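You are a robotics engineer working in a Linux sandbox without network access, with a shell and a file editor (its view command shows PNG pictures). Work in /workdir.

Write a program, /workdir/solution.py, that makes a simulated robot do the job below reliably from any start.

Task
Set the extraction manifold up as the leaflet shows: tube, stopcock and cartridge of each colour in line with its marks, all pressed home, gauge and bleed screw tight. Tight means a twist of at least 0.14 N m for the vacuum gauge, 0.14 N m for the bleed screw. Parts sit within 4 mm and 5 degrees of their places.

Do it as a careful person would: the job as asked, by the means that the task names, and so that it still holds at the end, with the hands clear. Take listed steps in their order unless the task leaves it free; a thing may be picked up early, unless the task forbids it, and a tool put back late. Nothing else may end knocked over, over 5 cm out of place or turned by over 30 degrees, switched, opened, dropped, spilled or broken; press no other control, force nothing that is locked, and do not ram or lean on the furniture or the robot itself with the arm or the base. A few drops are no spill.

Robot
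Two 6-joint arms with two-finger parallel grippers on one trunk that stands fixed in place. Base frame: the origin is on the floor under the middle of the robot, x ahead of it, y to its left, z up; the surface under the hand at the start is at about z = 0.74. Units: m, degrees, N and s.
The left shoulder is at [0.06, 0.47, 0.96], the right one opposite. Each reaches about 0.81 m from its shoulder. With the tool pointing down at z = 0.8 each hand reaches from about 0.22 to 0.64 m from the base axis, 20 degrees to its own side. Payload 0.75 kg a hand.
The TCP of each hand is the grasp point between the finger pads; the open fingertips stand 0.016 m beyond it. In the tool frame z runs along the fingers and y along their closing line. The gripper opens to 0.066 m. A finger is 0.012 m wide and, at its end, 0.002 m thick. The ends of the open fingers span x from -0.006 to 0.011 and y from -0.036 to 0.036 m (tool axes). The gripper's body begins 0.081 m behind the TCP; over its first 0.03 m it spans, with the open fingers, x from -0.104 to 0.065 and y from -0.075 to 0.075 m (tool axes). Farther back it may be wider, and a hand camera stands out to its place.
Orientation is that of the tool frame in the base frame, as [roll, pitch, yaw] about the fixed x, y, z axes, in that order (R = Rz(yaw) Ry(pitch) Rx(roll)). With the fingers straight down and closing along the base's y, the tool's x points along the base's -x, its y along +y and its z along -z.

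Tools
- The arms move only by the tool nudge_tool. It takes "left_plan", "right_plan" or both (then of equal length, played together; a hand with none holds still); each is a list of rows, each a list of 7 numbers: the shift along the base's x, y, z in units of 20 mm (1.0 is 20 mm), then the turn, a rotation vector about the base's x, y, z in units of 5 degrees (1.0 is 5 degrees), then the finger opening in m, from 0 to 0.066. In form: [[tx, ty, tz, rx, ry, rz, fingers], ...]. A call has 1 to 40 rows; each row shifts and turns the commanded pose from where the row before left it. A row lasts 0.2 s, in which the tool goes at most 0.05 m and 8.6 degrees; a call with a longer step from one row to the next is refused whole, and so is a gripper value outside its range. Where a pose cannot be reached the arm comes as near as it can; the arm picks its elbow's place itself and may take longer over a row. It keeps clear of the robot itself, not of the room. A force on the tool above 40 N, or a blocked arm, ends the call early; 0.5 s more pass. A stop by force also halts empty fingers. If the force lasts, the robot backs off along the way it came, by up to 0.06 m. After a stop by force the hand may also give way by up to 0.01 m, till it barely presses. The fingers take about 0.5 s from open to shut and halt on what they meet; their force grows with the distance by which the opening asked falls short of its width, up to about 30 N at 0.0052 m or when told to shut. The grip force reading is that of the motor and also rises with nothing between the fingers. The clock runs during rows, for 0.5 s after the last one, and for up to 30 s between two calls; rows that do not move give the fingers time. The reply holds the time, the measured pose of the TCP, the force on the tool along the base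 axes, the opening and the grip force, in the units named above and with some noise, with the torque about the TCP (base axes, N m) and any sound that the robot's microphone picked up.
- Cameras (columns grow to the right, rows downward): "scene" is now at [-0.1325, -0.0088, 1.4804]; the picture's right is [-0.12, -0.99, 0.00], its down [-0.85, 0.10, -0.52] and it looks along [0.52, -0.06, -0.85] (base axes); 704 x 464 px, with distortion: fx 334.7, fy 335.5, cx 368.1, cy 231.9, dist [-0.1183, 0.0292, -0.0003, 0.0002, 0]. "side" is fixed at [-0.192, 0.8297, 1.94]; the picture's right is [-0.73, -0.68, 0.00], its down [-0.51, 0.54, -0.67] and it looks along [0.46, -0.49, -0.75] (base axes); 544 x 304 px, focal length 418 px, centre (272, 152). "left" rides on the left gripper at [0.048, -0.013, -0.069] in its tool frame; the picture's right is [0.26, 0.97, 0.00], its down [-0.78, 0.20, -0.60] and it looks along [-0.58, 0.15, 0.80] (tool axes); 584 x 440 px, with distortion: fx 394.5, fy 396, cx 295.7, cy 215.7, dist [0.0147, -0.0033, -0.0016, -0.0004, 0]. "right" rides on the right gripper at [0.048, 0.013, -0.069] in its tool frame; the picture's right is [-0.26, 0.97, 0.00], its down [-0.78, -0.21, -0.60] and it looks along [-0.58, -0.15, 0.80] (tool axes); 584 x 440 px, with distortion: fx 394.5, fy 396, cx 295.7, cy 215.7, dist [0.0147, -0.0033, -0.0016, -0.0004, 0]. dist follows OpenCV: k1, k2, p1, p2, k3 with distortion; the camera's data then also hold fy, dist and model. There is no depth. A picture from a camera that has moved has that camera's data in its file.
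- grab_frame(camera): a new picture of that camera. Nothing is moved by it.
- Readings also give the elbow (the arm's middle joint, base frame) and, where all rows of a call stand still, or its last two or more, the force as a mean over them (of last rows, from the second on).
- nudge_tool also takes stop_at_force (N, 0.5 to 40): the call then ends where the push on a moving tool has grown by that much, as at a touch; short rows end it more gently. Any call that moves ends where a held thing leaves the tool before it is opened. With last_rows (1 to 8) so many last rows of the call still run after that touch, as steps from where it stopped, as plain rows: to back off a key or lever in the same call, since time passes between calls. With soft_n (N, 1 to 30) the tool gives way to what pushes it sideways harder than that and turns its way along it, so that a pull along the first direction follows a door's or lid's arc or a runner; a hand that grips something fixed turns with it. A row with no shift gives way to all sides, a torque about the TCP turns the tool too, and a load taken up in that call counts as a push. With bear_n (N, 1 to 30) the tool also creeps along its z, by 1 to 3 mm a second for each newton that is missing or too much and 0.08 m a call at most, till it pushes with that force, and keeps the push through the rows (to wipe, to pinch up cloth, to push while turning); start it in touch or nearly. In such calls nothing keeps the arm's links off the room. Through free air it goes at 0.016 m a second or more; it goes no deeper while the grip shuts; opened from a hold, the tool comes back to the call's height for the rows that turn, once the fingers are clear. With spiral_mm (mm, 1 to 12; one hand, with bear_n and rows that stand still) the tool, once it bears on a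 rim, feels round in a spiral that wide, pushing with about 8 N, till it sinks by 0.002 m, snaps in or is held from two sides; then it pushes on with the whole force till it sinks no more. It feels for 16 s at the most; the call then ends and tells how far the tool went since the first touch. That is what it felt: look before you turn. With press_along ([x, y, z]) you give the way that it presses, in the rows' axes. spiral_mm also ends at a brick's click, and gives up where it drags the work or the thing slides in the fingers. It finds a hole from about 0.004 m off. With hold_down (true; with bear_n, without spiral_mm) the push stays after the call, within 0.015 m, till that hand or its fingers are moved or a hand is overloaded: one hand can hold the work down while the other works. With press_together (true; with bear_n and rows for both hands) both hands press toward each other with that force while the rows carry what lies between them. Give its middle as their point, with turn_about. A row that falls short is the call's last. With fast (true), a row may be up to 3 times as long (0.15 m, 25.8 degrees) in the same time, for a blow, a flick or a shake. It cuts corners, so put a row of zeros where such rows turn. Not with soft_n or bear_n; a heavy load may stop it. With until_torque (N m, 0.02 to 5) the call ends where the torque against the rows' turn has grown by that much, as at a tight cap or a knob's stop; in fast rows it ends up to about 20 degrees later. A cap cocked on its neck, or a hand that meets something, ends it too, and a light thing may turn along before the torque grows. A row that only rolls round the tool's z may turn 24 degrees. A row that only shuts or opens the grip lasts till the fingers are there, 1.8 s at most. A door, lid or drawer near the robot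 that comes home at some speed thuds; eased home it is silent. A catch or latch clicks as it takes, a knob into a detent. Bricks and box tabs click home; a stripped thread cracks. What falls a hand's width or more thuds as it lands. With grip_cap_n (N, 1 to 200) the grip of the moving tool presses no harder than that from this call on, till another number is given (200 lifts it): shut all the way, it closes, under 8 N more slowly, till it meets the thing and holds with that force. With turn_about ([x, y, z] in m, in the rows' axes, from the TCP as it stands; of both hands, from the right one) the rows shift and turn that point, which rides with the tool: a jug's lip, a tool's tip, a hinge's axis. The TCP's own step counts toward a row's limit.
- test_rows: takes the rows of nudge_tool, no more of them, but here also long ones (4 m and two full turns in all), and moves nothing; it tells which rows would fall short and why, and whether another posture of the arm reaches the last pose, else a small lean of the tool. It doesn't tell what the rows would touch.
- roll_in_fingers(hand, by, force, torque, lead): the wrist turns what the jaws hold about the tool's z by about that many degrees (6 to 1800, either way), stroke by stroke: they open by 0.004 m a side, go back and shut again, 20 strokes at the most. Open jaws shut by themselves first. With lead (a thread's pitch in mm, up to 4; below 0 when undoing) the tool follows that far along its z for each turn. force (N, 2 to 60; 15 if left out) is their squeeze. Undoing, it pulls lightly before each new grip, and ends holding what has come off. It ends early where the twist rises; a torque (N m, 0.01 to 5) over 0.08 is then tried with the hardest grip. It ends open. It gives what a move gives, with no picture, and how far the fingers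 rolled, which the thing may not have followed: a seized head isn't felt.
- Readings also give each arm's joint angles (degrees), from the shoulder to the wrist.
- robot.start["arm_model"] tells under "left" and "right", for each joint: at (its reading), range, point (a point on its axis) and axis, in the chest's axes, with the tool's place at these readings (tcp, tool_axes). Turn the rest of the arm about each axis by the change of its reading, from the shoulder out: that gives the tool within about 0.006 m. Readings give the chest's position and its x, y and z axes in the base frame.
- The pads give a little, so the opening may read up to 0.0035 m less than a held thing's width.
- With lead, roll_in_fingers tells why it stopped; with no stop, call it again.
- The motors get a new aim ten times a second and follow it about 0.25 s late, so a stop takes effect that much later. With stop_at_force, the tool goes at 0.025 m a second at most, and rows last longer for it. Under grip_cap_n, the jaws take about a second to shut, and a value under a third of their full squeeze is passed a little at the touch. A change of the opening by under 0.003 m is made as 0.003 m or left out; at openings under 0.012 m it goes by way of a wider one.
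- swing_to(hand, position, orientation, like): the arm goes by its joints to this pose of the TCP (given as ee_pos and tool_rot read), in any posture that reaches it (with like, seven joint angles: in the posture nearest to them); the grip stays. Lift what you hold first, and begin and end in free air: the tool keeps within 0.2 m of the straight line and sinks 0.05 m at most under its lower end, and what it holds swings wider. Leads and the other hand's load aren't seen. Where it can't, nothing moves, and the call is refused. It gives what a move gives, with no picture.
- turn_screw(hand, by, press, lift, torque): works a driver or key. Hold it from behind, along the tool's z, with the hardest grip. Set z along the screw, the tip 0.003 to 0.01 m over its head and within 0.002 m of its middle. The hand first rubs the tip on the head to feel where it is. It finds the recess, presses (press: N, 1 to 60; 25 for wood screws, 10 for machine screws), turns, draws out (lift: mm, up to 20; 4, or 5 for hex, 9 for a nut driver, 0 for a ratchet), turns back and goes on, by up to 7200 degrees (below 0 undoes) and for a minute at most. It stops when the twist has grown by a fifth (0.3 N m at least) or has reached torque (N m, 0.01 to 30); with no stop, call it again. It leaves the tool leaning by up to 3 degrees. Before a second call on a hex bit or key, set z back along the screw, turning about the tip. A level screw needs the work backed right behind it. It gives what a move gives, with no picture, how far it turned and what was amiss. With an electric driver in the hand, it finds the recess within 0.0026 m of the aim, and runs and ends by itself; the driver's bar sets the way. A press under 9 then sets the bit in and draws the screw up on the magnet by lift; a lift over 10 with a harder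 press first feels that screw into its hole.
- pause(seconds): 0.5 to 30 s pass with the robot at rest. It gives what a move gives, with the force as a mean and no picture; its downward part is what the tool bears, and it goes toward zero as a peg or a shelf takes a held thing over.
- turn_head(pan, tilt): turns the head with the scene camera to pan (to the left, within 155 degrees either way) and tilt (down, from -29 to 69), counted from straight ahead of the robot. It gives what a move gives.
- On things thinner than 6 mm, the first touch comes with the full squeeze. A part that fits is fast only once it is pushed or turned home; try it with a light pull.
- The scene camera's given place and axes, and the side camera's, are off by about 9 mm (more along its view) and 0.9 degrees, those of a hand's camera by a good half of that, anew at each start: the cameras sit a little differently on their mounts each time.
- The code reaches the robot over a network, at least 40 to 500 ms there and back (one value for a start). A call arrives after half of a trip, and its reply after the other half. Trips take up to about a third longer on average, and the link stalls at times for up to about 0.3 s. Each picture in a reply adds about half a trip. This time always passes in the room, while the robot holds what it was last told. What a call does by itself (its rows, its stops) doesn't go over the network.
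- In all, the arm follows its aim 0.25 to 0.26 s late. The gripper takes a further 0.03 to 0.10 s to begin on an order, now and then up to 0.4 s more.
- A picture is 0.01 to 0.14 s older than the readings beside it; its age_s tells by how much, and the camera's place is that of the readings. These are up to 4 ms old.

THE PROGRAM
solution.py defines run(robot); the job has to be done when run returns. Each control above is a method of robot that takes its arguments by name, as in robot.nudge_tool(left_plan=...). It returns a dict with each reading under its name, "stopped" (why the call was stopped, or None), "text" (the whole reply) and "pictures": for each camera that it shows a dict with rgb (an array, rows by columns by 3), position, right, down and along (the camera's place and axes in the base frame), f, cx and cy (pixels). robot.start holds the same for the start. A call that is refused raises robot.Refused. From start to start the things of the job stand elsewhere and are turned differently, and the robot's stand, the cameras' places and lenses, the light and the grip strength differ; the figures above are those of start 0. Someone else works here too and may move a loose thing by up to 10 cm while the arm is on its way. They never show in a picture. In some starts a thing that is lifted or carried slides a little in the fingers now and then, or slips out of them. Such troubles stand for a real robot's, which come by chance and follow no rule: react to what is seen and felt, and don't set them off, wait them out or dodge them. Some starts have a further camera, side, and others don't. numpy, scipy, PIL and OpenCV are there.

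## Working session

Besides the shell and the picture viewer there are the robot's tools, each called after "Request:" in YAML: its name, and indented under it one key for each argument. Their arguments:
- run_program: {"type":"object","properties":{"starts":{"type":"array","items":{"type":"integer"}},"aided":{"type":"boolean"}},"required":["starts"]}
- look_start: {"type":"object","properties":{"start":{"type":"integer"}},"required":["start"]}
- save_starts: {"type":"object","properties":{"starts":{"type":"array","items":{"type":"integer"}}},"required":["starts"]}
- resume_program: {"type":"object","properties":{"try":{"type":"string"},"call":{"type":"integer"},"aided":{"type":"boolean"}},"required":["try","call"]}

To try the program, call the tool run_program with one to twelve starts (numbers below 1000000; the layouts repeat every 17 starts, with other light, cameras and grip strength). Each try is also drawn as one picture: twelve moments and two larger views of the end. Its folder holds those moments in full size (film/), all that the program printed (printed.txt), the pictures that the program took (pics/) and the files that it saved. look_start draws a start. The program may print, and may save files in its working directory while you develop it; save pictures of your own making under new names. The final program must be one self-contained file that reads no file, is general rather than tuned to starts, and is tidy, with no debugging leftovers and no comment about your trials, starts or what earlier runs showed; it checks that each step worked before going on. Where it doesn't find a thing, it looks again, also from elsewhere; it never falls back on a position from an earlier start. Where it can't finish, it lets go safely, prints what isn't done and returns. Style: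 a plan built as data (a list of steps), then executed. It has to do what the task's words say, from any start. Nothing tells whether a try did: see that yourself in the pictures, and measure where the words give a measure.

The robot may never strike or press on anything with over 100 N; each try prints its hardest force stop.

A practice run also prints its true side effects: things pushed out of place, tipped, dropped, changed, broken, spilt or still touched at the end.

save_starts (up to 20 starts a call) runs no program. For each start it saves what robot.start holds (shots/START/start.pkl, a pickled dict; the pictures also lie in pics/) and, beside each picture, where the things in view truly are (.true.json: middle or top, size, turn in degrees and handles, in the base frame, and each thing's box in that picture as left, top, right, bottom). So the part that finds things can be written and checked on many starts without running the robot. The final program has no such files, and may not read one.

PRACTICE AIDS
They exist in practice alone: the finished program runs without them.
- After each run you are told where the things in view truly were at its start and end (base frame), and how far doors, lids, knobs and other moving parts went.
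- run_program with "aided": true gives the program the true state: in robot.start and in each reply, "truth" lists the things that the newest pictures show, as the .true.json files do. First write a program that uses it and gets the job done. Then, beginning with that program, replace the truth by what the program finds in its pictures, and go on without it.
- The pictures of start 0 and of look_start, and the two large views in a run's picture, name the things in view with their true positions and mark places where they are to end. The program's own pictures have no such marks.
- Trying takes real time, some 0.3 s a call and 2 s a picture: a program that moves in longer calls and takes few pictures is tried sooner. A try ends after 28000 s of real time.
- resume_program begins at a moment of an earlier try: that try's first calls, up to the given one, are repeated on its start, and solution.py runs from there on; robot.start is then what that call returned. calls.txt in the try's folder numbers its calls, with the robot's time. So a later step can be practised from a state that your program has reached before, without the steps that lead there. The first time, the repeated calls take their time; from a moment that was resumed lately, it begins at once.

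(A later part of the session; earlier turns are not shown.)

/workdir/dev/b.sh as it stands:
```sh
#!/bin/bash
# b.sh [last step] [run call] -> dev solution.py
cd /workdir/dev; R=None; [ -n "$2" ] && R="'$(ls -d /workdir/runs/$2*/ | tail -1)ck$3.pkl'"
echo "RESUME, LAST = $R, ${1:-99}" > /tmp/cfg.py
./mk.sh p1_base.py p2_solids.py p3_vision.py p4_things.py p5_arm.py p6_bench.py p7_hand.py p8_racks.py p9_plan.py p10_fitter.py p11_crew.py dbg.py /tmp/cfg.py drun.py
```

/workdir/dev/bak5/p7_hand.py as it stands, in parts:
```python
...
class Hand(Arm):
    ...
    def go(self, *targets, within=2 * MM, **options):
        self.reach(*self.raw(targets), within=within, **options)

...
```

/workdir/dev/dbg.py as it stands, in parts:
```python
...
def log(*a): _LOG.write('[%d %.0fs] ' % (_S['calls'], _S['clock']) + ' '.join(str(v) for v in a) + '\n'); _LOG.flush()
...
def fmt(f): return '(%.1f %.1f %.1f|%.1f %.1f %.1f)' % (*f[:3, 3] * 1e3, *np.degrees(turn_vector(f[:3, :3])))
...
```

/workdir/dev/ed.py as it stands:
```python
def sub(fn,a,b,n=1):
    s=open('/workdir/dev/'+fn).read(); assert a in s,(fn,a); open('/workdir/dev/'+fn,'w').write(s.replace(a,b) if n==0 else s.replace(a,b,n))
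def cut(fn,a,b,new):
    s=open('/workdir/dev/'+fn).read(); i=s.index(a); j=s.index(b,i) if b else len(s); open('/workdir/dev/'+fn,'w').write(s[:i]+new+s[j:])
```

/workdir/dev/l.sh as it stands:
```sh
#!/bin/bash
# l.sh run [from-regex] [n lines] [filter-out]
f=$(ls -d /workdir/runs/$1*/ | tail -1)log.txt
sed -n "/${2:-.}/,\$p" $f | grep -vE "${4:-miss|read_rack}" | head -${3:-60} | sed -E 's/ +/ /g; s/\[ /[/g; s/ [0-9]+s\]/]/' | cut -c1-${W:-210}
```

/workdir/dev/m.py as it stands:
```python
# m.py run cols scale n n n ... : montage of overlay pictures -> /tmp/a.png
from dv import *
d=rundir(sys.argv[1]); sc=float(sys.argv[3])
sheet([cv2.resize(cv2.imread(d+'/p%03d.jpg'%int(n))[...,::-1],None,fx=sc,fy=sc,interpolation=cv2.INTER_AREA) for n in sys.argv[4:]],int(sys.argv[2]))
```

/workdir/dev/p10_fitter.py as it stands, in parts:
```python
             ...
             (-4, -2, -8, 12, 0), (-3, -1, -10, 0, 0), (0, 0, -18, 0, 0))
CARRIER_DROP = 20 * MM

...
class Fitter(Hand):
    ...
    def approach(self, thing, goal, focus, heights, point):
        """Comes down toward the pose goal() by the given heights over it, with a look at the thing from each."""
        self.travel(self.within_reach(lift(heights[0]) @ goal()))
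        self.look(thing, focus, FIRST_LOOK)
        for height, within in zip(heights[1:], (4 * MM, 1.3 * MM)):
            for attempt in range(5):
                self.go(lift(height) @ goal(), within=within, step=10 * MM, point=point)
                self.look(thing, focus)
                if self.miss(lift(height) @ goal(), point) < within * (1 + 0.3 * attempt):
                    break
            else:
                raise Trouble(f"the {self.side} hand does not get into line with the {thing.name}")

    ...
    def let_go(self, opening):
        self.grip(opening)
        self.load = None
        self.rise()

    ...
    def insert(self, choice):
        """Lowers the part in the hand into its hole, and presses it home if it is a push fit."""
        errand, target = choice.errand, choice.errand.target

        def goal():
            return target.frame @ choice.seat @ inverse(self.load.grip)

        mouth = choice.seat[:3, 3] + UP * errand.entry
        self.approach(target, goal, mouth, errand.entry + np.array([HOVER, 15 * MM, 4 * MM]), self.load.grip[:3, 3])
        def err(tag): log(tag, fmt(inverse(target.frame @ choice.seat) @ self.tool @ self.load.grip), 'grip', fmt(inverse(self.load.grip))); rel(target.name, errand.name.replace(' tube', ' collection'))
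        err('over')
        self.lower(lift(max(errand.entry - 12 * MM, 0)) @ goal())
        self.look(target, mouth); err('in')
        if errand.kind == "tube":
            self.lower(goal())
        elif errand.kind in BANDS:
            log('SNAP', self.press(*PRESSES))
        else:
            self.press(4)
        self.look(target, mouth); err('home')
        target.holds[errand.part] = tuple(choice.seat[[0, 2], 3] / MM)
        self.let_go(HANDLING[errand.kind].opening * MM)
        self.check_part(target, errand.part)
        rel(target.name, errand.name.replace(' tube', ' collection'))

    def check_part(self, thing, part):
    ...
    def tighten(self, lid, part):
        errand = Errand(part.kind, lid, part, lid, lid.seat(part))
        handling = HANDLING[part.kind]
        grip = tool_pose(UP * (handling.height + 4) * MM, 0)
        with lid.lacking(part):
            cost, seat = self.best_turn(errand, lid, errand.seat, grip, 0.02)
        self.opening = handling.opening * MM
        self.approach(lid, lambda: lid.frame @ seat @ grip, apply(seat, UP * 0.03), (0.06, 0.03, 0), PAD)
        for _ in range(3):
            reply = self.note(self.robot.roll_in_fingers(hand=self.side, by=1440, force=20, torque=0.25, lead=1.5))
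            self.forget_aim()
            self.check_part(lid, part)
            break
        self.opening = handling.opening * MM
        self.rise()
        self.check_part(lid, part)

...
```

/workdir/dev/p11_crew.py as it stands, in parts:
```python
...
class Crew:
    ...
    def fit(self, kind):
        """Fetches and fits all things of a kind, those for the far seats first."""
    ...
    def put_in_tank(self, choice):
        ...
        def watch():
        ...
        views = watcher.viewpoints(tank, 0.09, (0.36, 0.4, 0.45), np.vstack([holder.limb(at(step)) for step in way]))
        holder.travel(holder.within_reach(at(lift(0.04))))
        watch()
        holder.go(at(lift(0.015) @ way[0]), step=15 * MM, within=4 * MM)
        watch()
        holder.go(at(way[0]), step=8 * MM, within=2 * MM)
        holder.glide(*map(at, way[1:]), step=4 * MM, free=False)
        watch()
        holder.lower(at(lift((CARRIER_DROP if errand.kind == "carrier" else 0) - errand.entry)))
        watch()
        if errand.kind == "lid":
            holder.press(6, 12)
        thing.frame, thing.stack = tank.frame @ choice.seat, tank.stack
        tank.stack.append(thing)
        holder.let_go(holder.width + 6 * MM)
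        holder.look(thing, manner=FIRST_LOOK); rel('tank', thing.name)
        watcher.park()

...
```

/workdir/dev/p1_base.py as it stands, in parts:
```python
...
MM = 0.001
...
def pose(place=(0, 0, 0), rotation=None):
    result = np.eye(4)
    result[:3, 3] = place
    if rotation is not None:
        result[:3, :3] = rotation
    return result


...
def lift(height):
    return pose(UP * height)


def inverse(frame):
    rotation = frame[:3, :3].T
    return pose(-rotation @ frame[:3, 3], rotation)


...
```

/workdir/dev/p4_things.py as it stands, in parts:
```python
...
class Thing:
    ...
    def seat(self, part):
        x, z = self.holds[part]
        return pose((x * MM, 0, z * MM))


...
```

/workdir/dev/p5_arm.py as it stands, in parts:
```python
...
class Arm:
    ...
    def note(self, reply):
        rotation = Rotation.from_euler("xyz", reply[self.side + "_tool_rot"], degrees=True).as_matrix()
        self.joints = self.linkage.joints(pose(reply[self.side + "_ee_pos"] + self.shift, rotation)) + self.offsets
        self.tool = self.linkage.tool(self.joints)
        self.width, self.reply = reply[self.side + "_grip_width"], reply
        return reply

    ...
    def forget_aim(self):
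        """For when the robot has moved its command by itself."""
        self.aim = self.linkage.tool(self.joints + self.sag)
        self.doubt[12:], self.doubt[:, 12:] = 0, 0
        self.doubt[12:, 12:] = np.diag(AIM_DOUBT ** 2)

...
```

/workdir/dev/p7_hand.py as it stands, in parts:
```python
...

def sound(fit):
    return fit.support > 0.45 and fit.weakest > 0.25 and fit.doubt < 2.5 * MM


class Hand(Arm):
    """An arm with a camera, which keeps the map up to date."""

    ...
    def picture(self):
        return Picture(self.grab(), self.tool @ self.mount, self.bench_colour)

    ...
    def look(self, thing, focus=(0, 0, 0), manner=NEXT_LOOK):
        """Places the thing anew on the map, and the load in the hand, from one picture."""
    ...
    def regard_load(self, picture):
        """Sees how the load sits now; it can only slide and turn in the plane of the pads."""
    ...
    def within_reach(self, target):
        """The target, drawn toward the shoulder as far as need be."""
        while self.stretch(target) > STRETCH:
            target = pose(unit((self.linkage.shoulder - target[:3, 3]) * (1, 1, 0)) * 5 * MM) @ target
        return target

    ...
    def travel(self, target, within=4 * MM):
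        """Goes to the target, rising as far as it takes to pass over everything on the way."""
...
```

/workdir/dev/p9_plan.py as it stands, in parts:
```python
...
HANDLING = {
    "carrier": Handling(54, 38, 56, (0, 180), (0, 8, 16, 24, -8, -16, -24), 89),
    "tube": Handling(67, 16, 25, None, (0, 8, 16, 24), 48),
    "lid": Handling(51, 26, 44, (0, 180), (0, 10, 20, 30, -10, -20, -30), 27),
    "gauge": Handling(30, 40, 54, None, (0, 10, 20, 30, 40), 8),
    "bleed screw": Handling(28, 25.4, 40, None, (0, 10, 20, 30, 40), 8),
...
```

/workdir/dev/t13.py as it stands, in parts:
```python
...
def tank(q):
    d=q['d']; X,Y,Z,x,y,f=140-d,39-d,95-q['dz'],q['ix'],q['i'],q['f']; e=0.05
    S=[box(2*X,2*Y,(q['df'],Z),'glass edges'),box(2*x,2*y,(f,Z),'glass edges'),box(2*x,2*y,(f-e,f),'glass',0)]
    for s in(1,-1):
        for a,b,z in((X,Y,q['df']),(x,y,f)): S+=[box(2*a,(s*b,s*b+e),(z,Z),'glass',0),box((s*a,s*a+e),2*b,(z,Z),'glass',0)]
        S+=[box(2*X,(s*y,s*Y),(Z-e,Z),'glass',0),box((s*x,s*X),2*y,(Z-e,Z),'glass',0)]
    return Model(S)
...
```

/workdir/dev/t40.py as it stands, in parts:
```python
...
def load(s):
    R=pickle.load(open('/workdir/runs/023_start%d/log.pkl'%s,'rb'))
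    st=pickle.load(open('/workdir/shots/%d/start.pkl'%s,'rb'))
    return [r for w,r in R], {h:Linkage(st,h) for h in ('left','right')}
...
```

```bash
cd /workdir/dev; W=150 ./l.sh 024 '===== green' 60 'miss|CK|TRUE'; python m.py 024 3 0.8 $(grep -A200 '===== green' ../runs/024*/log.txt | grep -o 'fit p[0-9]*' | uniq | sed 's/fit p//' | sed -n '1p;3p;4p;5p;8p;$p')
```

```text
[130] ===== green tube left cost 0.03 tilt 8 turns 30 0
[131] nudge l 20 go<travel<approach<fetch F [7.5 -5.8 -2.8] w25.3 z887.7
[132] fit p56 find<look<approach<fetch s0.85 w0.83 d1.90 n48 ch [-0.8 0.8 -0.5] [-0. 0.2 -0.6]
[133] nudge l 6 go<approach<fetch<fit F [2.1 -0.4 4.2] w25.3 z852.9
[134] fit p57 find<look<approach<fetch s0.83 w0.76 d1.08 n97 ch [0.7 0.4 -1. ] [-0. 0.2 0.2]
[135] nudge l 6 go<approach<fetch<fit F [1.5 -1.2 3.9] w25.3 z816.9
[136] fit p58 find<look<approach<fetch s0.81 w0.51 d0.48 n206 ch [0.2 0.2 -0.3] [-0. 0.1 0. ]
[137] nudge l 1 grip<close_on<fetch<fit F [-1. 0.3 5.3] w14.2 z816.4
[138] nudge l 8 go<rise<fetch<fit F [-0.4 -0.1 -7.1] w14.2 z866.8
[139] fit p59 regard_load<fetch<fit s0.76 w0.54 d1.63 n85 ch [0.2 1. 0.6] [-0.1 0.4 -0. ]
[140] nudge l 19 go<travel<approach<insert F [1.3 -1.4 3.3] w14.2 z896.4
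[141] fit p60 regard_load<look<approach<insert s0.81 w0.62 d1.51 n84 ch [0.2 1. 0.7] [-0.1 0.3 -0. ]
[141] fit p60 find<look<approach<insert s0.96 w0.96 d1.03 n145 ch [0.6 -0.2 1.7] [0.1 -0.1 0. ]
[142] nudge l 4 go<approach<insert<fit F [2.3 -3.6 3. ] w14.2 z882.1
[143] fit p61 regard_load<look<approach<insert s0.80 w0.72 d1.54 n80 ch [0.2 1. 0.7] [-0. 0.3 -0. ]
[143] fit p61 find<look<approach<insert s0.94 w0.90 d0.86 n144 ch [-0.1 0. 0.1] [0. 0. -0.]
[144] nudge l 3 go<approach<insert<fit F [1.2 -1.7 3.9] w14.2 z876.8
[145] nudge l 3 go<approach<insert<fit F [-3.8 7.6 1.3] w14.2 z876.3
[146] nudge l 3 go<approach<insert<fit F [-2.1 5.1 1.1] w14.2 z875.2
[147] fit p62 regard_load<look<approach<insert s0.81 w0.73 d1.56 n77 ch [0.2 1. 0.7] [-0.1 0.2 -0. ]
[147] fit p62 find<look<approach<insert s0.92 w0.87 d0.80 n155 ch [0.1 -0.1 -0.2] [0. 0. -0.]
[147] over (0.7 0.6 52.7|0.1 -0.2 0.2) grip (0.6 -0.0 73.5|-0.4 171.7 0.2)
[148] nudge l 6 lower<insert<fit F [1.1 -1.7 3.1] w14.1 z858.9
[149] fit p63 regard_load<look<insert<fit s0.81 w0.81 d1.60 n71 ch [0.3 1. 0.9] [-0.3 1.2 0. ]
[149] fit p63 find<look<insert<fit s0.90 w0.79 d0.72 n168 ch [0. -0. 0.1] [0. -0. 0.]
[149] in (-0.9 0.2 36.5|-0.1 1.0 -0.0) grip (0.5 -0.0 73.3|-0.3 170.6 0.5)
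[150] nudge l 10 lower<insert<fit F [2.5 -8.1 10.4] w14.1 z822.3
[151] fit p64 regard_load<look<insert<fit s0.68 w0.60 d1.82 n55 ch [0.4 0.9 0.9] [0.2 1.7 -0.1]
[151] fit p64 find<look<insert<fit s0.75 w0.20 d0.68 n218 ch [1.7 0. -0.5] [-0. 0.1 0. ]
[151] fit p64 find<look<insert<fit s0.76 w0.13 d0.88 n212 ch [-3.3 -3.1 -0.6] [-0.1 0.2 0.1]
[151] fit p64 find<look<insert<fit s0.57 w0.04 d1.27 n230 ch [-4.1 -0.7 -0.8] [-0. 0.1 -6. ]
[151] fit p64 find<look<insert<fit s0.31 w0.11 d1.01 n246 ch [-0.7 -3.2 -0.2] [0.1 -0.1 -0.1]
[151] CRASH Traceback (most recent call last): / 1898, in run / 1748, in fit / 1566, in insert / 1072, in look / <run_path>.Lost: the carrier was not 
```

View /tmp/a.png

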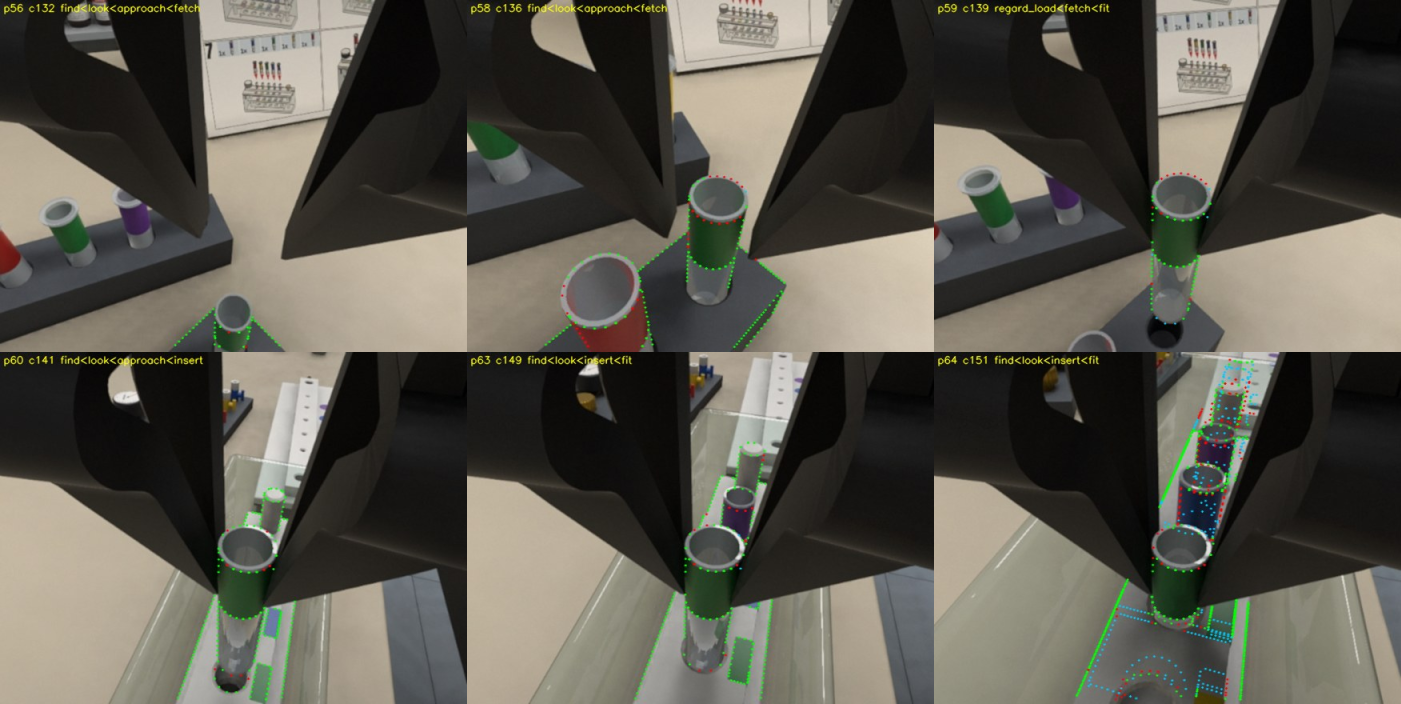

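```bash
cd /workdir/dev; cat > /tmp/e.py <<'E'
import sys; sys.path.insert(0,'/workdir/dev')
from ed import *
sub('p7_hand.py','''def sound(fit):
    return fit.support > 0.45 and fit.weakest > 0.25 and fit.doubt < 2.5 * MM
''','''def sound(fit):
    """Whether a fit is borne out all round, or else mostly, with the thing just where it was expected."""
    if fit.support > 0.6 and np.linalg.norm(fit.change[:3]) < 2 * MM:
        return fit.weakest > 0.1 and fit.doubt < 3 * MM
    return fit.support > 0.45 and fit.weakest > 0.25 and fit.doubt < 2.5 * MM
''')
sub('p10_fitter.py','''        self.travel(self.within_reach(lift(heights[0]) @ goal()))
''','''        self.travel(self.within_reach(lift(heights[0]) @ goal() @ STEP_BACK))
''')
sub('p10_fitter.py','CARRIER_DROP =','''# The camera looks forward past the fingertips, so it sees more of what is below from a little way back.
STEP_BACK = pose((20 * MM, 0, -5 * MM))
CARRIER_DROP =''')
sub('p10_fitter.py',"self.look(target, mouth); err('in')","self.regard_load(self.picture()); err('in')")
sub('p10_fitter.py',"self.look(target, mouth); err('home')","self.regard_load(self.picture()); err('home')")
sub('p10_fitter.py','''        self.let_go(HANDLING[errand.kind].opening * MM)
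''','''        self.let_go(HANDLING[errand.kind].opening * MM)
        self.go(self.tool @ STEP_BACK, within=5 * MM)
''')
E
python /tmp/e.py; ./b.sh 99 024 130
```

```text
(no output)
```

Request:
resume_program:
  try: "024_start2"
  call: 130
  aided: true

```text
start 2: the program ran to its end; ended at 496 s after 111 calls; force stops 0; side effects: wj tank lid is still touched; picture: runs/025_start2/film.png
truly, at the start (base frame, m): manifold tank middle [0.387, -0.079, 0.787], turned -160.0 degrees; tube carrier middle [0.265, 0.291, 0.782], turned -86.0 degrees; manifold lid middle [0.296, -0.337, 0.765], turned -88.0 degrees; red collection tube middle [0.42, 0.253, 0.781], turned -63.0 degrees; yellow collection tube middle [0.37, 0.352, 0.781], turned -63.0 degrees; green collection tube middle [0.436, 0.22, 0.781], turned -63.0 degrees; blue collection tube middle [0.386, 0.319, 0.781], turned -63.0 degrees; purple collection tube middle [0.403, 0.286, 0.781], turned -63.0 degrees; red stopcock middle [0.41, -0.357, 0.766], turned -96.0 degrees; red cartridge middle [0.515, 0.328, 0.781], turned -87.0 degrees; yellow stopcock middle [0.405, -0.394, 0.766], turned -96.0 degrees; yellow cartridge middle [0.521, 0.217, 0.781], turned -87.0 degrees; green stopcock middle [0.418, -0.284, 0.766], turned -96.0 degrees; green cartridge middle [0.517, 0.291, 0.781], turned -87.0 degrees; blue stopcock middle [0.401, -0.431, 0.766], turned -96.0 degrees; blue cartridge middle [0.513, 0.365, 0.781], turned -87.0 degrees
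truly, at the end (base frame, m): manifold tank middle [0.309, -0.027, 0.787], turned -91.0 degrees; tube carrier middle [0.31, -0.026, 0.788], turned -91.0 degrees; manifold lid middle [0.31, -0.032, 0.832], turned -90.0 degrees; red collection tube middle [0.312, 0.042, 0.787], turned -118.0 degrees; yellow collection tube middle [0.311, 0.007, 0.787], turned -161.0 degrees; green collection tube middle [0.31, -0.027, 0.787], turned -118.0 degrees; blue collection tube middle [0.31, -0.061, 0.787], turned -107.0 degrees; purple collection tube middle [0.309, -0.095, 0.787], turned -91.0 degrees; red stopcock middle [0.41, -0.357, 0.766], turned -96.0 degrees; red cartridge middle [0.515, 0.328, 0.781], turned -87.0 degrees; yellow stopcock middle [0.405, -0.394, 0.766], turned -96.0 degrees; yellow cartridge middle [0.521, 0.217, 0.781], turned -87.0 degrees; green stopcock middle [0.418, -0.284, 0.766], turned -96.0 degrees; green cartridge middle [0.517, 0.291, 0.781], turned -87.0 degrees; blue stopcock middle [0.401, -0.431, 0.766], turned -96.0 degrees; blue cartridge middle [0.513, 0.365, 0.781], turned -87.0 degrees
failed in put the lid on
```

```bash
cd /workdir/dev; W=150 ./l.sh 025 . 200 'read_rack|miss|nudge|CK|fit p| in \(|over \(' | sed 's/ base .*//' | head -90
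```

```text
[130] ###### 4 put the tubes into the carrier
[130] ===== green tube left cost 0.03 tilt 8 turns 30 0
[146] TRUE green collection in carrier [-1. -1. 99.] yaw -28.0 tilts 0 1 foot [0.802, 0.877]
[148] TRUE green collection in carrier [-1. -1. 85.] yaw -27.0 tilts 0 1 foot [0.787, 0.862]
[150] home (-0.2 0.1 0.2|0.4 -0.3 -0.1) grip (1.1 -0.1 73.3|0.1 171.6 -0.2)
[150] TRUE green collection in carrier [0. -1. 48.] yaw -27.0 tilts 0 1 foot [0.75, 0.826]
[154] TRUE green collection in carrier [0. 0. 48.] yaw -27.0 tilts 0 0 foot [0.75, 0.825]
[154] ===== yellow tube left cost 0.01 tilt 0 turns 45 0
[174] TRUE yellow collection in carrier [-33. -0.6 99. ] yaw -73.0 tilts 0 1 foot [0.801, 0.877]
[176] TRUE yellow collection in carrier [-33. -0.6 82. ] yaw -72.0 tilts 0 1 foot [0.785, 0.86]
[178] home (1.7 0.4 1.7|0.0 0.0 -0.3) grip (1.5 -0.1 72.2|-0.3 176.1 0.3)
[178] TRUE yellow collection in carrier [-33. 0.4 48. ] yaw -71.0 tilts 0 0 foot [0.75, 0.825]
[182] TRUE yellow collection in carrier [-33. 0.4 48. ] yaw -70.0 tilts 0 0 foot [0.75, 0.825]
[182] ===== red tube left cost 0.01 tilt 0 turns 30 0
[198] TRUE red collection in carrier [-67. -0.2 100. ] yaw -28.0 tilts 0 1 foot [0.803, 0.878]
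[200] TRUE red collection in carrier [-68. -0.2 83. ] yaw -27.0 tilts 0 0 foot [0.786, 0.861]
[202] home (0.3 0.4 0.2|-0.1 -0.3 -0.2) grip (2.3 0.0 72.4|-0.1 179.5 -0.1)
[202] TRUE red collection in carrier [-68. 0.8 48. ] yaw -27.0 tilts 0 1 foot [0.75, 0.825]
[206] TRUE red collection in carrier [-67. 0.8 48. ] yaw -27.0 tilts 0 0 foot [0.75, 0.825]
[206] ###### 5 bring the tank within reach for the lid and its parts
[206] ###### 6 put the lid on
[206] ===== lid right cost 0.04 tilt 0 turns 0 0
[221] link [-4.8 3. 4. ] rel (-2.5 1.4 135.7|-0.3 -0.6 -0.9)
[221] TRUE lid in tank [3. 1.1 159. ] yaw -1.0 tilts 0 1 foot [0.873, 0.926]
[224] link [-3.2 0.5 -6.6] rel (-5.5 0.8 126.9|11.2 3.2 -0.2)
[224] TRUE lid in tank [2.1 -4. 150. ] yaw 1.0 tilts 0 12 foot [0.85, 0.931]
[228] link [-4.9 1.8 -1.4] rel (-1.4 0.1 75.6|-0.5 0.8 -0.5)
[228] TRUE lid in tank [5. 0.1 101. ] yaw 0.0 tilts 0 1 foot [0.814, 0.868]
[241] CRASH Traceback (most recent call last): / 1904, in run / 1756, in fit / 1788, in put_in_tank / 1773, in watch / <run_path>.Lost: the tank was n
```

```bash
cd /workdir/dev; cat > /tmp/e.py <<'E'
import sys; sys.path.insert(0,'/workdir/dev')
from ed import *
sub('p11_crew.py','''errand.entry)))
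        watch()
''','''errand.entry)))
        holder.regard_load(holder.picture()); log('down', fmt(inverse(tank.frame @ choice.seat) @ holder.tool @ holder.load.grip))
''')
E
python /tmp/e.py; ./b.sh 99 025 206; grep -c . ../runs/025*/calls.txt; grep CHECK ../runs/025*/log.txt
```

```text
241
[154 341s] CHECK Part(kind='tube', colour='green') (-0.0 0.0 0.8|-0.1 0.5 -0.0)
[182 384s] CHECK Part(kind='tube', colour='yellow') (-0.0 0.1 0.8|-0.2 0.6 -0.0)
[206 422s] CHECK Part(kind='tube', colour='red') (-0.1 0.2 -0.5|-0.5 0.1 -0.0)
```

Request:
resume_program:
  try: "025_start2"
  call: 206
  aided: true

```text
start 2: the program ran to its end; ended at 1029 s after 274 calls; force stops 0; side effects: none; picture: runs/026_start2/film.png
truly, at the start (base frame, m): manifold tank middle [0.387, -0.079, 0.787], turned -160.0 degrees; tube carrier middle [0.265, 0.291, 0.782], turned -86.0 degrees; manifold lid middle [0.296, -0.337, 0.765], turned -88.0 degrees; red collection tube middle [0.42, 0.253, 0.781], turned -63.0 degrees; yellow collection tube middle [0.37, 0.352, 0.781], turned -63.0 degrees; green collection tube middle [0.436, 0.22, 0.781], turned -63.0 degrees; blue collection tube middle [0.386, 0.319, 0.781], turned -63.0 degrees; purple collection tube middle [0.403, 0.286, 0.781], turned -63.0 degrees; red stopcock middle [0.41, -0.357, 0.766], turned -96.0 degrees; red cartridge middle [0.515, 0.328, 0.781], turned -87.0 degrees; yellow stopcock middle [0.405, -0.394, 0.766], turned -96.0 degrees; yellow cartridge middle [0.521, 0.217, 0.781], turned -87.0 degrees; green stopcock middle [0.418, -0.284, 0.766], turned -96.0 degrees; green cartridge middle [0.517, 0.291, 0.781], turned -87.0 degrees; blue stopcock middle [0.401, -0.431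, 0.766], turned -96.0 degrees; blue cartridge middle [0.513, 0.365, 0.781], turned -87.0 degrees
truly, at the end (base frame, m): manifold tank middle [0.31, -0.027, 0.787], turned -91.0 degrees; tube carrier middle [0.311, -0.027, 0.788], turned -91.0 degrees; manifold lid middle [0.31, -0.033, 0.832], turned -91.0 degrees; red collection tube middle [0.313, 0.041, 0.787], turned -117.0 degrees; yellow collection tube middle [0.312, 0.006, 0.787], turned -135.0 degrees; green collection tube middle [0.311, -0.027, 0.787], turned -118.0 degrees; blue collection tube middle [0.311, -0.061, 0.787], turned -108.0 degrees; purple collection tube middle [0.31, -0.095, 0.787], turned -91.0 degrees; red stopcock middle [0.307, 0.04, 0.867], turned -83.0 degrees; red cartridge middle [0.514, 0.328, 0.781], turned -88.0 degrees; yellow stopcock middle [0.307, 0.007, 0.867], turned -92.0 degrees; yellow cartridge middle [0.518, 0.217, 0.781], turned -88.0 degrees; green stopcock middle [0.306, -0.027, 0.867], turned -92.0 degrees; green cartridge middle [0.515, 0.291, 0.781], turned -88.0 degrees; blue stopcock middle [0.306, -0.061, 0.867], turned -91.0 degrees; blue cartridge middle [0.512, 0.365, 0.781], turned -88.0 degrees
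failed in press the cartridges home
```

```bash
cd /workdir/dev; W=250 ./l.sh 026 . 200 'read_rack|miss|nudge|\] CK|fit p|link|unseen' | sed 's/ base .*//' | head -90
```

```text
[206] ###### 6 put the lid on
[206] ===== lid right cost 0.04 tilt 0 turns 0 0
[220] TRUE lid in tank [4. 1.1 152. ] yaw 0.0 tilts 0 1 foot [0.865, 0.919]
[224] TRUE lid in tank [1. -2. 158.] yaw 1.0 tilts 0 13 foot [0.856, 0.939]
[228] TRUE lid in tank [5. 0.1 102. ] yaw 0.0 tilts 0 1 foot [0.815, 0.869]
[230] down (-1.5 1.0 2.3|0.4 0.5 -0.4)
[236] TRUE lid in tank [5. 1.1 92. ] yaw 1.0 tilts 0 0 foot [0.807, 0.857]
[237] ###### 7 set the gauge into its thread
[237] ===== gauge right cost 0.06 tilt 20 turns 75 150
[254] over (-0.5 -0.5 10.8|-0.1 0.1 -0.1) grip (0.6 0.0 36.8|0.0 160.5 0.2)
[256] in (0.9 -0.3 4.9|-0.2 0.1 -0.1) grip (0.6 -0.0 36.7|0.1 160.2 0.2)
[259] home (0.9 -0.5 7.0|-0.2 -0.2 -0.1) grip (0.7 -0.0 36.7|0.1 160.5 0.3)
[263] CHECK Part(kind='gauge', colour='black') (-0.3 -0.1 5.3|0.4 -0.1 0.0)
[263] ###### 8 tighten the gauge
[272] roll_ l 0 tighten<tighten {'hand': 'left', 'by': 1440, 'force': 20, 'torque': 0.25, 'lead': 1.5} F [-2.2 3.3 0.4] w65.4 z883.5 fingers rolled: 390.0 strokes: 7
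[273] CHECK Part(kind='gauge', colour='black') (-0.4 0.2 3.4|-0.6 -0.5 -0.0)
[275] CHECK Part(kind='gauge', colour='black') (-0.4 -0.1 2.5|-0.4 -0.7 -0.0)
[275] ###### 9 set the bleed screw into its thread
[275] ===== bleed screw right cost 0.00 tilt 0 turns 90 150
[294] over (1.0 0.3 12.7|0.1 -0.1 -0.1) grip (0.1 0.4 37.5|1.2 177.9 0.4)
[296] in (1.7 -0.7 4.9|-0.0 0.1 -0.1) grip (-0.4 0.5 37.6|1.2 177.8 0.3)
[299] home (1.7 -0.9 4.7|-0.1 1.6 0.1) grip (-1.4 0.6 38.0|1.4 175.9 0.3)
[303] CHECK Part(kind='bleed screw', colour='brass') (-0.1 0.2 6.4|-0.1 -0.2 0.0)
[303] ###### 10 tighten the bleed screw
[310] roll_ r 0 tighten<tighten {'hand': 'right', 'by': 1440, 'force': 20, 'torque': 0.25, 'lead': 1.5} F [-3.9 -4. -0.4] w65.9 z884.6 fingers rolled: 340.0 strokes: 6
[311] CHECK Part(kind='bleed screw', colour='brass') (0.1 0.2 7.0|-0.4 0.3 0.0)
[313] CHECK Part(kind='bleed screw', colour='brass') (0.1 -0.1 6.7|0.1 0.0 -0.0)
[313] ###### 11 press the stopcocks home
[313] ===== red stopcock right cost 0.06 tilt 10 turns 0 0
[329] over (-0.1 0.7 12.1|0.1 0.0 -0.1) grip (-0.4 0.8 34.6|-147.7 93.3 11.0)
[329] TRUE red stopcock in lid [-74. -3.3 138. ] yaw 8.0 tilts 0 1 foot [0.86, 0.896]
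[331] in (-0.8 0.2 7.5|-1.1 -0.5 0.9) grip (-0.2 0.6 34.6|-146.3 94.1 13.3)
[331] TRUE red stopcock in lid [-73.9 -4.3 133. ] yaw 8.0 tilts 0 2 foot [0.855, 0.892]
[334] SNAP True
[335] home (0.4 0.1 1.0|-0.9 -0.7 0.9) grip (-0.2 0.3 34.2|-146.5 94.3 12.5)
[335] TRUE red stopcock in lid [-72.9 -4.3 127. ] yaw 8.0 tilts 0 1 foot [0.849, 0.885]
[339] CHECK Part(kind='stopcock', colour='red') (-0.3 0.0 0.5|0.1 -0.3 1.0)
[339] TRUE red stopcock in lid [-72.9 -5.3 127. ] yaw 8.0 tilts 0 0 foot [0.849, 0.885]
[339] ===== yellow stopcock right cost 0.04 tilt 0 turns 0 0
[354] over (0.4 -0.6 12.1|-0.2 -0.1 0.1) grip (-0.3 1.1 35.5|140.1 -112.9 0.7)
[354] TRUE yellow stopcock in lid [-38.9 -5.7 139. ] yaw 0.0 tilts 0 1 foot [0.861, 0.897]
[356] in (0.3 0.3 1.2|-0.1 -0.1 -0.1) grip (-0.4 1.1 35.4|140.1 -112.9 0.5)
[356] TRUE yellow stopcock in lid [-39.9 -4.7 128. ] yaw 0.0 tilts 0 0 foot [0.85, 0.886]
[360] SNAP True
[361] home (0.1 -0.2 0.4|-0.2 -0.1 -0.1) grip (-0.3 1.1 35.3|140.2 -112.7 0.6)
[361] TRUE yellow stopcock in lid [-39.9 -4.7 128. ] yaw -1.0 tilts 0 0 foot [0.85, 0.886]
[365] CHECK Part(kind='stopcock', colour='yellow') (-0.1 0.0 0.0|0.0 -0.2 -0.6)
[365] TRUE yellow stopcock in lid [-39.9 -4.7 127. ] yaw -1.0 tilts 0 0 foot [0.849, 0.885]
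[365] ===== green stopcock right cost 0.03 tilt 0 turns 0 0
[385] over (-0.8 0.1 13.0|0.2 -0.0 -0.3) grip (-0.7 3.1 34.3|139.7 -113.1 0.3)
[385] TRUE green stopcock in lid [-5.9 -4.1 140. ] yaw 0.0 tilts 0 1 foot [0.862, 0.898]
[387] in (-0.7 0.0 1.3|0.1 0.1 -0.2) grip (-0.7 3.1 34.3|139.7 -113.2 0.4)
[387] TRUE green stopcock in lid [-5.9 -4.1 128. ] yaw 0.0 tilts 0 1 foot [0.85, 0.886]
[392] SNAP True
[393] home (0.4 -0.4 0.3|-0.2 0.0 -0.2) grip (-0.7 2.8 34.0|140.0 -112.8 0.6)
[393] TRUE green stopcock in lid [-5.9 -5.1 128. ] yaw -1.0 tilts 0 0 foot [0.85, 0.886]
[397] CHECK Part(kind='stopcock', colour='green') (-0.0 0.1 0.1|0.1 0.1 -0.9)
[397] TRUE green stopcock in lid [-5.9 -5.1 127. ] yaw -1.0 tilts 0 0 foot [0.849, 0.885]
[397] ===== blue stopcock right cost 0.03 tilt 0 turns 0 0
[415] over (-0.3 -0.0 11.5|-0.1 -0.2 0.2) grip (-0.4 0.3 36.9|-140.4 112.4 0.5)
[415] TRUE blue stopcock in lid [28.1 -5.5 141. ] yaw 1.0 tilts 0 1 foot [0.862, 0.899]
[417] in (-1.3 0.8 4.0|0.2 0.2 0.3) grip (-0.5 0.3 36.9|-140.4 112.4 0.4)
[417] TRUE blue stopcock in lid [27.1 -5.5 134. ] yaw 1.0 tilts 0 1 foot [0.855, 0.892]
[421] SNAP True
[422] home (0.4 0.5 -2.4|0.1 0.2 0.1) grip (-0.4 0.3 36.9|-140.6 112.1 0.2)
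[422] TRUE blue stopcock in lid [28.1 -4.5 127. ] yaw 0.0 tilts 0 1 foot [0.849, 0.885]
[426] CHECK Part(kind='stopcock', colour='blue') (0.1 0.1 0.1|0.0 0.1 0.2)
[426] TRUE blue stopcock in lid [28.1 -4.5 127. ] yaw 0.0 tilts 0 0 foot [0.849, 0.885]
[426] ===== purple stopcock right cost 0.03 tilt 0 turns 0 0
[441] over (0.1 -0.4 11.4|0.0 -0.0 0.0) grip (-0.2 1.2 33.8|140.0 -112.6 0.9)
[443] in (0.0 0.1 1.8|0.2 0.2 0.2) grip (-0.2 1.2 33.8|139.9 -112.7 0.9)
[447] SNAP True
[448] home (0.1 -0.1 1.0|0.2 -0.2 0.4) grip (-0.1 1.2 33.8|139.9 -112.6 0.8)
[452] CHECK Part(kind='stopcock', colour='purple') (0.0 0.1 0.1|0.1 0.1 -0.2)
[452] ###### 12 press the cartridges home
[452] ===== purple cartridge left cost 0.18 tilt 28 turns 0 30
[469] over (-0.7 0.8 11.3|0.0 0.2 0.5) grip (-1.0 -0.1 64.9|0.2 151.3 0.2)
[471] in (-0.5 0.6 7.5|0.3 1.3 0.2) grip (-0.8 -0.0 64.4|0.1 149.3 0.2)
[475] SNAP True
[476] home (-2.4 0.8 2.6|0.2 1.5 -0.0) grip (-0.7 -0.0 64.4|0.2 149.3 0.2)
[480] CRASH Traceback (most recent call last): / 1904, in run / 1754, in fit / 1575, in insert / 1583, in check_part / <run_path>.Lost: the lid was not found / 
```

```bash
cd /workdir/dev; grep -E 'roll_|press<' ../runs/026*/log.txt | cut -c1-330; grep -n 'roll_in' ../runs/026*/calls.txt | cut -c1-400; W=150 ./l.sh 026 '\[476 ' 20 'miss'; python m.py 026 3 0.8 $(grep -E 'tighten|check_part' ../runs/026*/log.txt | grep -o 'fit p[0-9]*' | uniq | sed 's/fit p//' | sed -n '1p;4p;5p;10p;11p;$p')
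```

```text
[231 480s]     nudge r 5 press<put_in_tank<fit  F [-3.4 -6.5  6.5] w25.9 z862.0
[232 482s]     nudge r 5 press<put_in_tank<fit  F [-4.3 -9.1 10.9] w25.9 z861.7
[233 483s]     nudge r 3 press<put_in_tank<fit  F [ 4.4  8.2 -2.2] w25.9 z861.9
[257 530s]     nudge r 5 press<insert<fit  F [ 3.5  8.4 17.5] w38.2 z889.5
[258 531s]     nudge r 3 press<insert<fit  F [0.8 0.3 0.3] w38.2 z891.7
[272 624s]     roll_ l 0 tighten<tighten {'hand': 'left', 'by': 1440, 'force': 20, 'torque': 0.25, 'lead': 1.5} F [-2.2  3.3  0.4] w65.4 z883.5 fingers rolled: 390.0 strokes: 7
[297 671s]     nudge r 5 press<insert<fit  F [ 1.4  0.  19.8] w24.6 z889.9
[298 673s]     nudge r 3 press<insert<fit  F [-0.7  0.1 -3.6] w24.6 z890.2
[310 748s]     roll_ r 0 tighten<tighten {'hand': 'right', 'by': 1440, 'force': 20, 'torque': 0.25, 'lead': 1.5} F [-3.9 -4.  -0.4] w65.9 z884.6 fingers rolled: 340.0 strokes: 6
[332 787s]     nudge r 5 press<insert<fit  F [ 1.7  3.  21.3] w10.7 z888.6
[333 789s]     nudge r 5 press<insert<fit  F [ 1.8  4.5 23.7] w10.6 z881.6 heard: snap
[334 790s]     nudge r 3 press<insert<fit  F [-1.9 -3.   0.3] w10.6 z881.9
[357 830s]     nudge r 5 press<insert<fit  F [-2.2 -2.8 12.5] w10.7 z885.1
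[358 832s]     nudge r 5 press<insert<fit  F [-2.8 -5.1 15.8] w10.7 z885.0
[359 833s]     nudge r 5 press<insert<fit  F [-5.1 -8.8 19.3] w10.7 z883.9 heard: snap
[360 835s]     nudge r 3 press<insert<fit  F [ -9.3 -14.7  -4.3] w10.7 z884.7
[388 877s]     nudge r 5 press<insert<fit  F [-0.4 -2.1 12.1] w10.7 z884.2
[389 879s]     nudge r 5 press<insert<fit  F [-1.6 -3.9 18.2] w10.7 z884.0
[390 881s]     nudge r 5 press<insert<fit  F [ 3.3  5.2 23.5] w10.7 z883.7
[391 883s]     nudge r 5 press<insert<fit  F [-0.8 -1.2 23.7] w10.7 z882.2 heard: snap
[392 884s]     nudge r 3 press<insert<fit  F [-4.5 -5.8 -3.8] w10.7 z883.2
[418 926s]     nudge r 5 press<insert<fit  F [ 0.  -1.2 12.1] w10.7 z884.4
[419 928s]     nudge r 5 press<insert<fit  F [-0.9 -0.7 15.9] w10.7 z884.3
[420 930s]     nudge r 5 press<insert<fit  F [-0.1 -3.2 18.3] w10.7 z883.4 heard: snap
[421 931s]     nudge r 3 press<insert<fit  F [0.4 2.7 1.5] w10.7 z883.6
[444 967s]     nudge r 5 press<insert<fit  F [-0.7 -0.5 13.5] w10.7 z884.4
[445 969s]     nudge r 5 press<insert<fit  F [ 1.8  2.  21.4] w10.7 z884.2
[446 971s]     nudge r 5 press<insert<fit  F [-2.5 -3.6 23.3] w10.7 z883.3 heard: snap
[447 972s]     nudge r 3 press<insert<fit  F [-1.1 -1.1 -1.9] w10.7 z883.7
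[472 1018s]     nudge l 5 press<insert<fit  F [-0.2  2.  15. ] w14.2 z948.7
[473 1020s]     nudge l 5 press<insert<fit  F [-0.3  4.6 18.2] w14.2 z947.5
[474 1022s]     nudge l 5 press<insert<fit  F [-1.6  7.  18. ] w14.2 z944.7 heard: snap
[475 1023s]     nudge l 4 press<insert<fit  F [-0.6  2.6 -1.9] w14.2 z944.2
272:272 623.5 s roll_in_fingers
310:310 748.3 s roll_in_fingers
[476] fit p190 regard_load<insert<fit s0.70 w0.61 d1.01 n105 ch [-0.6 -0.9 0.6] [-0.2 2.4 0.1]
[476] home (-2.4 0.8 2.6|0.2 1.5 -0.0) grip (-0.7 -0.0 64.4|0.2 149.3 0.2)
[476] TRUE unseen lid purple cartridge
[477] nudge l 1 grip<let_go<insert<fit F [-1.1 4.8 -1.7] w26.2 z944.7
[478] nudge l 8 go<rise<let_go<insert F [0.1 0.2 -4.9] w26.2 z990.8
[479] nudge l 3 go<insert<fit F [6.4 -15.4 1.2] w26.2 z987.4
[480] fit p191 find<check_part<insert<fit s0.42 w0.30 d2.10 n40 ch [-0.9 0.6 -0.1] [-0. -0. 0.1]
[480] fit p191 find<check_part<insert<fit s0.09 w0.01 d2.39 n408 ch [1.4 -1.7 -0.1] [-0. -0. 0.8]
[480] fit p191 find<check_part<insert<fit s0.04 w0.01 d2.69 n288 ch [-0.5 -0.1 0. ] [-0. -0. -0.3]
[480] fit p191 find<check_part<insert<fit s0.05 w0.01 d2.54 n352 ch [-4.2 0.8 -0.2] [0. 0. -0.1]
[480] CRASH Traceback (most recent call last): / 1904, in run / 1754, in fit / 1575, in insert / 1583, in check_part / <run_path>.Lost: the lid was no
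```

View /tmp/a.png

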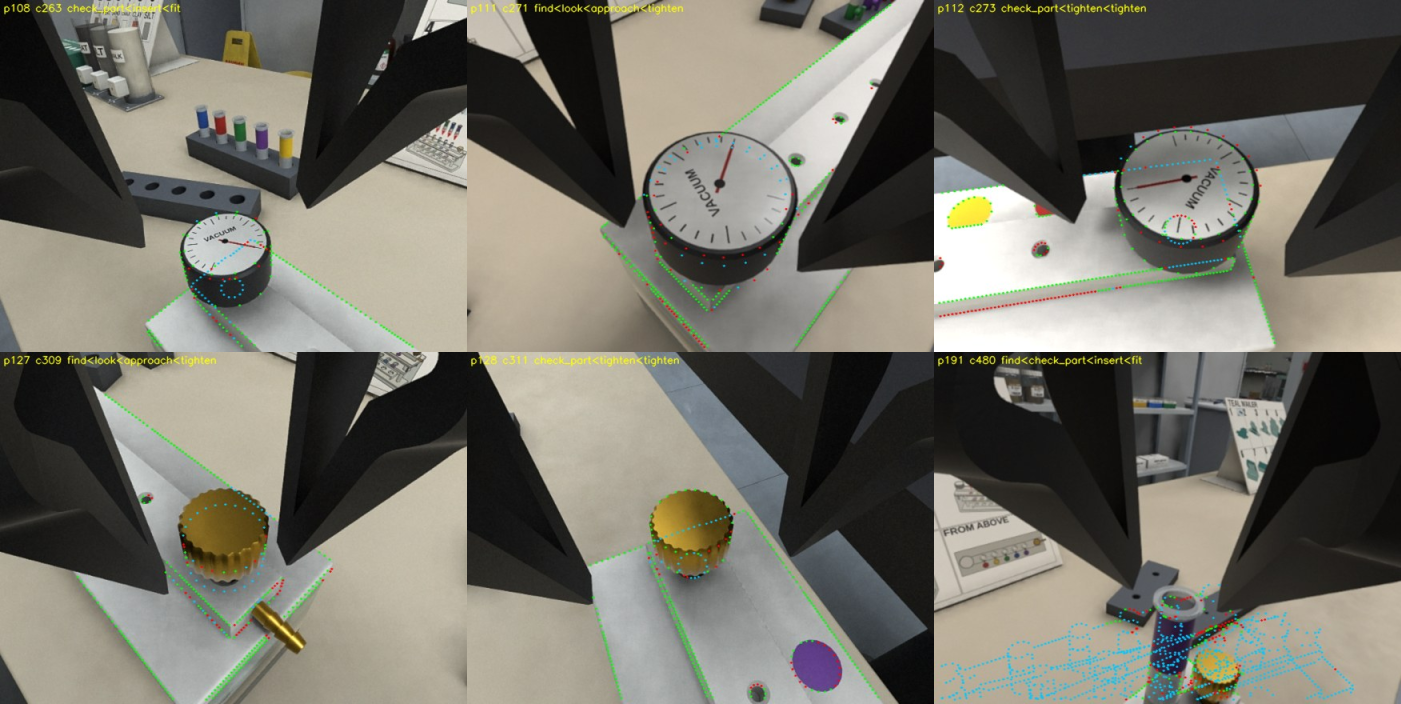

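```bash
cd /workdir/dev; cat > /tmp/e.py <<'E'
import sys; sys.path.insert(0,'/workdir/dev')
from ed import *
sub('p10_fitter.py','''        for _ in range(3):
            reply = self.note(self.robot.roll_in_fingers(hand=self.side, by=1440, force=20, torque=0.25, lead=1.5))
            self.forget_aim()
            self.check_part(lid, part)
            break
''','''        for _ in range(5):
            log('before', np.degrees(self.joints), fmt(inverse(lid.frame @ lid.seat(part)) @ self.tool))
            reply = self.note(self.robot.roll_in_fingers(hand=self.side, by=1440, force=20, torque=0.25, lead=1.5))
            log('TEXT', repr(reply['text']) if _ == 0 else '', {k: v for k, v in reply.items() if not k.startswith(('left', 'right', 'text', 'truth', 'chest', 'head'))}, reply[self.side + '_torque'])
            self.forget_aim()
            self.check_part(lid, part)
''')
E
python /tmp/e.py; ./b.sh 9 026 263
```

```text
(no output)
```

Request:
resume_program:
  try: "026_start2"
  call: 263
  aided: true

```text
start 2: the program ran to its end; ended at 749 s after 18 calls; force stops 0; side effects: wj tank lid is still touched; picture: runs/027_start2/film.png
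truly, at the start (base frame, m): manifold tank middle [0.387, -0.079, 0.787], turned -160.0 degrees; tube carrier middle [0.265, 0.291, 0.782], turned -86.0 degrees; manifold lid middle [0.296, -0.337, 0.765], turned -88.0 degrees; red collection tube middle [0.42, 0.253, 0.781], turned -63.0 degrees; yellow collection tube middle [0.37, 0.352, 0.781], turned -63.0 degrees; green collection tube middle [0.436, 0.22, 0.781], turned -63.0 degrees; blue collection tube middle [0.386, 0.319, 0.781], turned -63.0 degrees; purple collection tube middle [0.403, 0.286, 0.781], turned -63.0 degrees; red stopcock middle [0.41, -0.357, 0.766], turned -96.0 degrees; red cartridge middle [0.515, 0.328, 0.781], turned -87.0 degrees; yellow stopcock middle [0.405, -0.394, 0.766], turned -96.0 degrees; yellow cartridge middle [0.521, 0.217, 0.781], turned -87.0 degrees; green stopcock middle [0.418, -0.284, 0.766], turned -96.0 degrees; green cartridge middle [0.517, 0.291, 0.781], turned -87.0 degrees; blue stopcock middle [0.401, -0.431, 0.766], turned -96.0 degrees; blue cartridge middle [0.513, 0.365, 0.781], turned -87.0 degrees
truly, at the end (base frame, m): manifold tank middle [0.309, -0.023, 0.787], turned -90.0 degrees; tube carrier middle [0.31, -0.023, 0.788], turned -90.0 degrees; manifold lid middle [0.308, -0.027, 0.832], turned -90.0 degrees; red collection tube middle [0.311, 0.045, 0.787], turned -116.0 degrees; yellow collection tube middle [0.31, 0.011, 0.787], turned -135.0 degrees; green collection tube middle [0.31, -0.023, 0.787], turned -118.0 degrees; blue collection tube middle [0.31, -0.057, 0.787], turned -106.0 degrees; purple collection tube middle [0.309, -0.091, 0.787], turned -90.0 degrees; red stopcock middle [0.41, -0.357, 0.766], turned -96.0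 degrees; red cartridge middle [0.515, 0.328, 0.781], turned -87.0 degrees; yellow stopcock middle [0.405, -0.394, 0.766], turned -96.0 degrees; yellow cartridge middle [0.521, 0.217, 0.781], turned -87.0 degrees; green stopcock middle [0.418, -0.284, 0.766], turned -96.0 degrees; green cartridge middle [0.517, 0.291, 0.781], turned -87.0 degrees; blue stopcock middle [0.401, -0.431, 0.766], turned -96.0 degrees; blue cartridge middle [0.513, 0.365, 0.781], turned -87.0 degrees
failed in tighten the gauge
```

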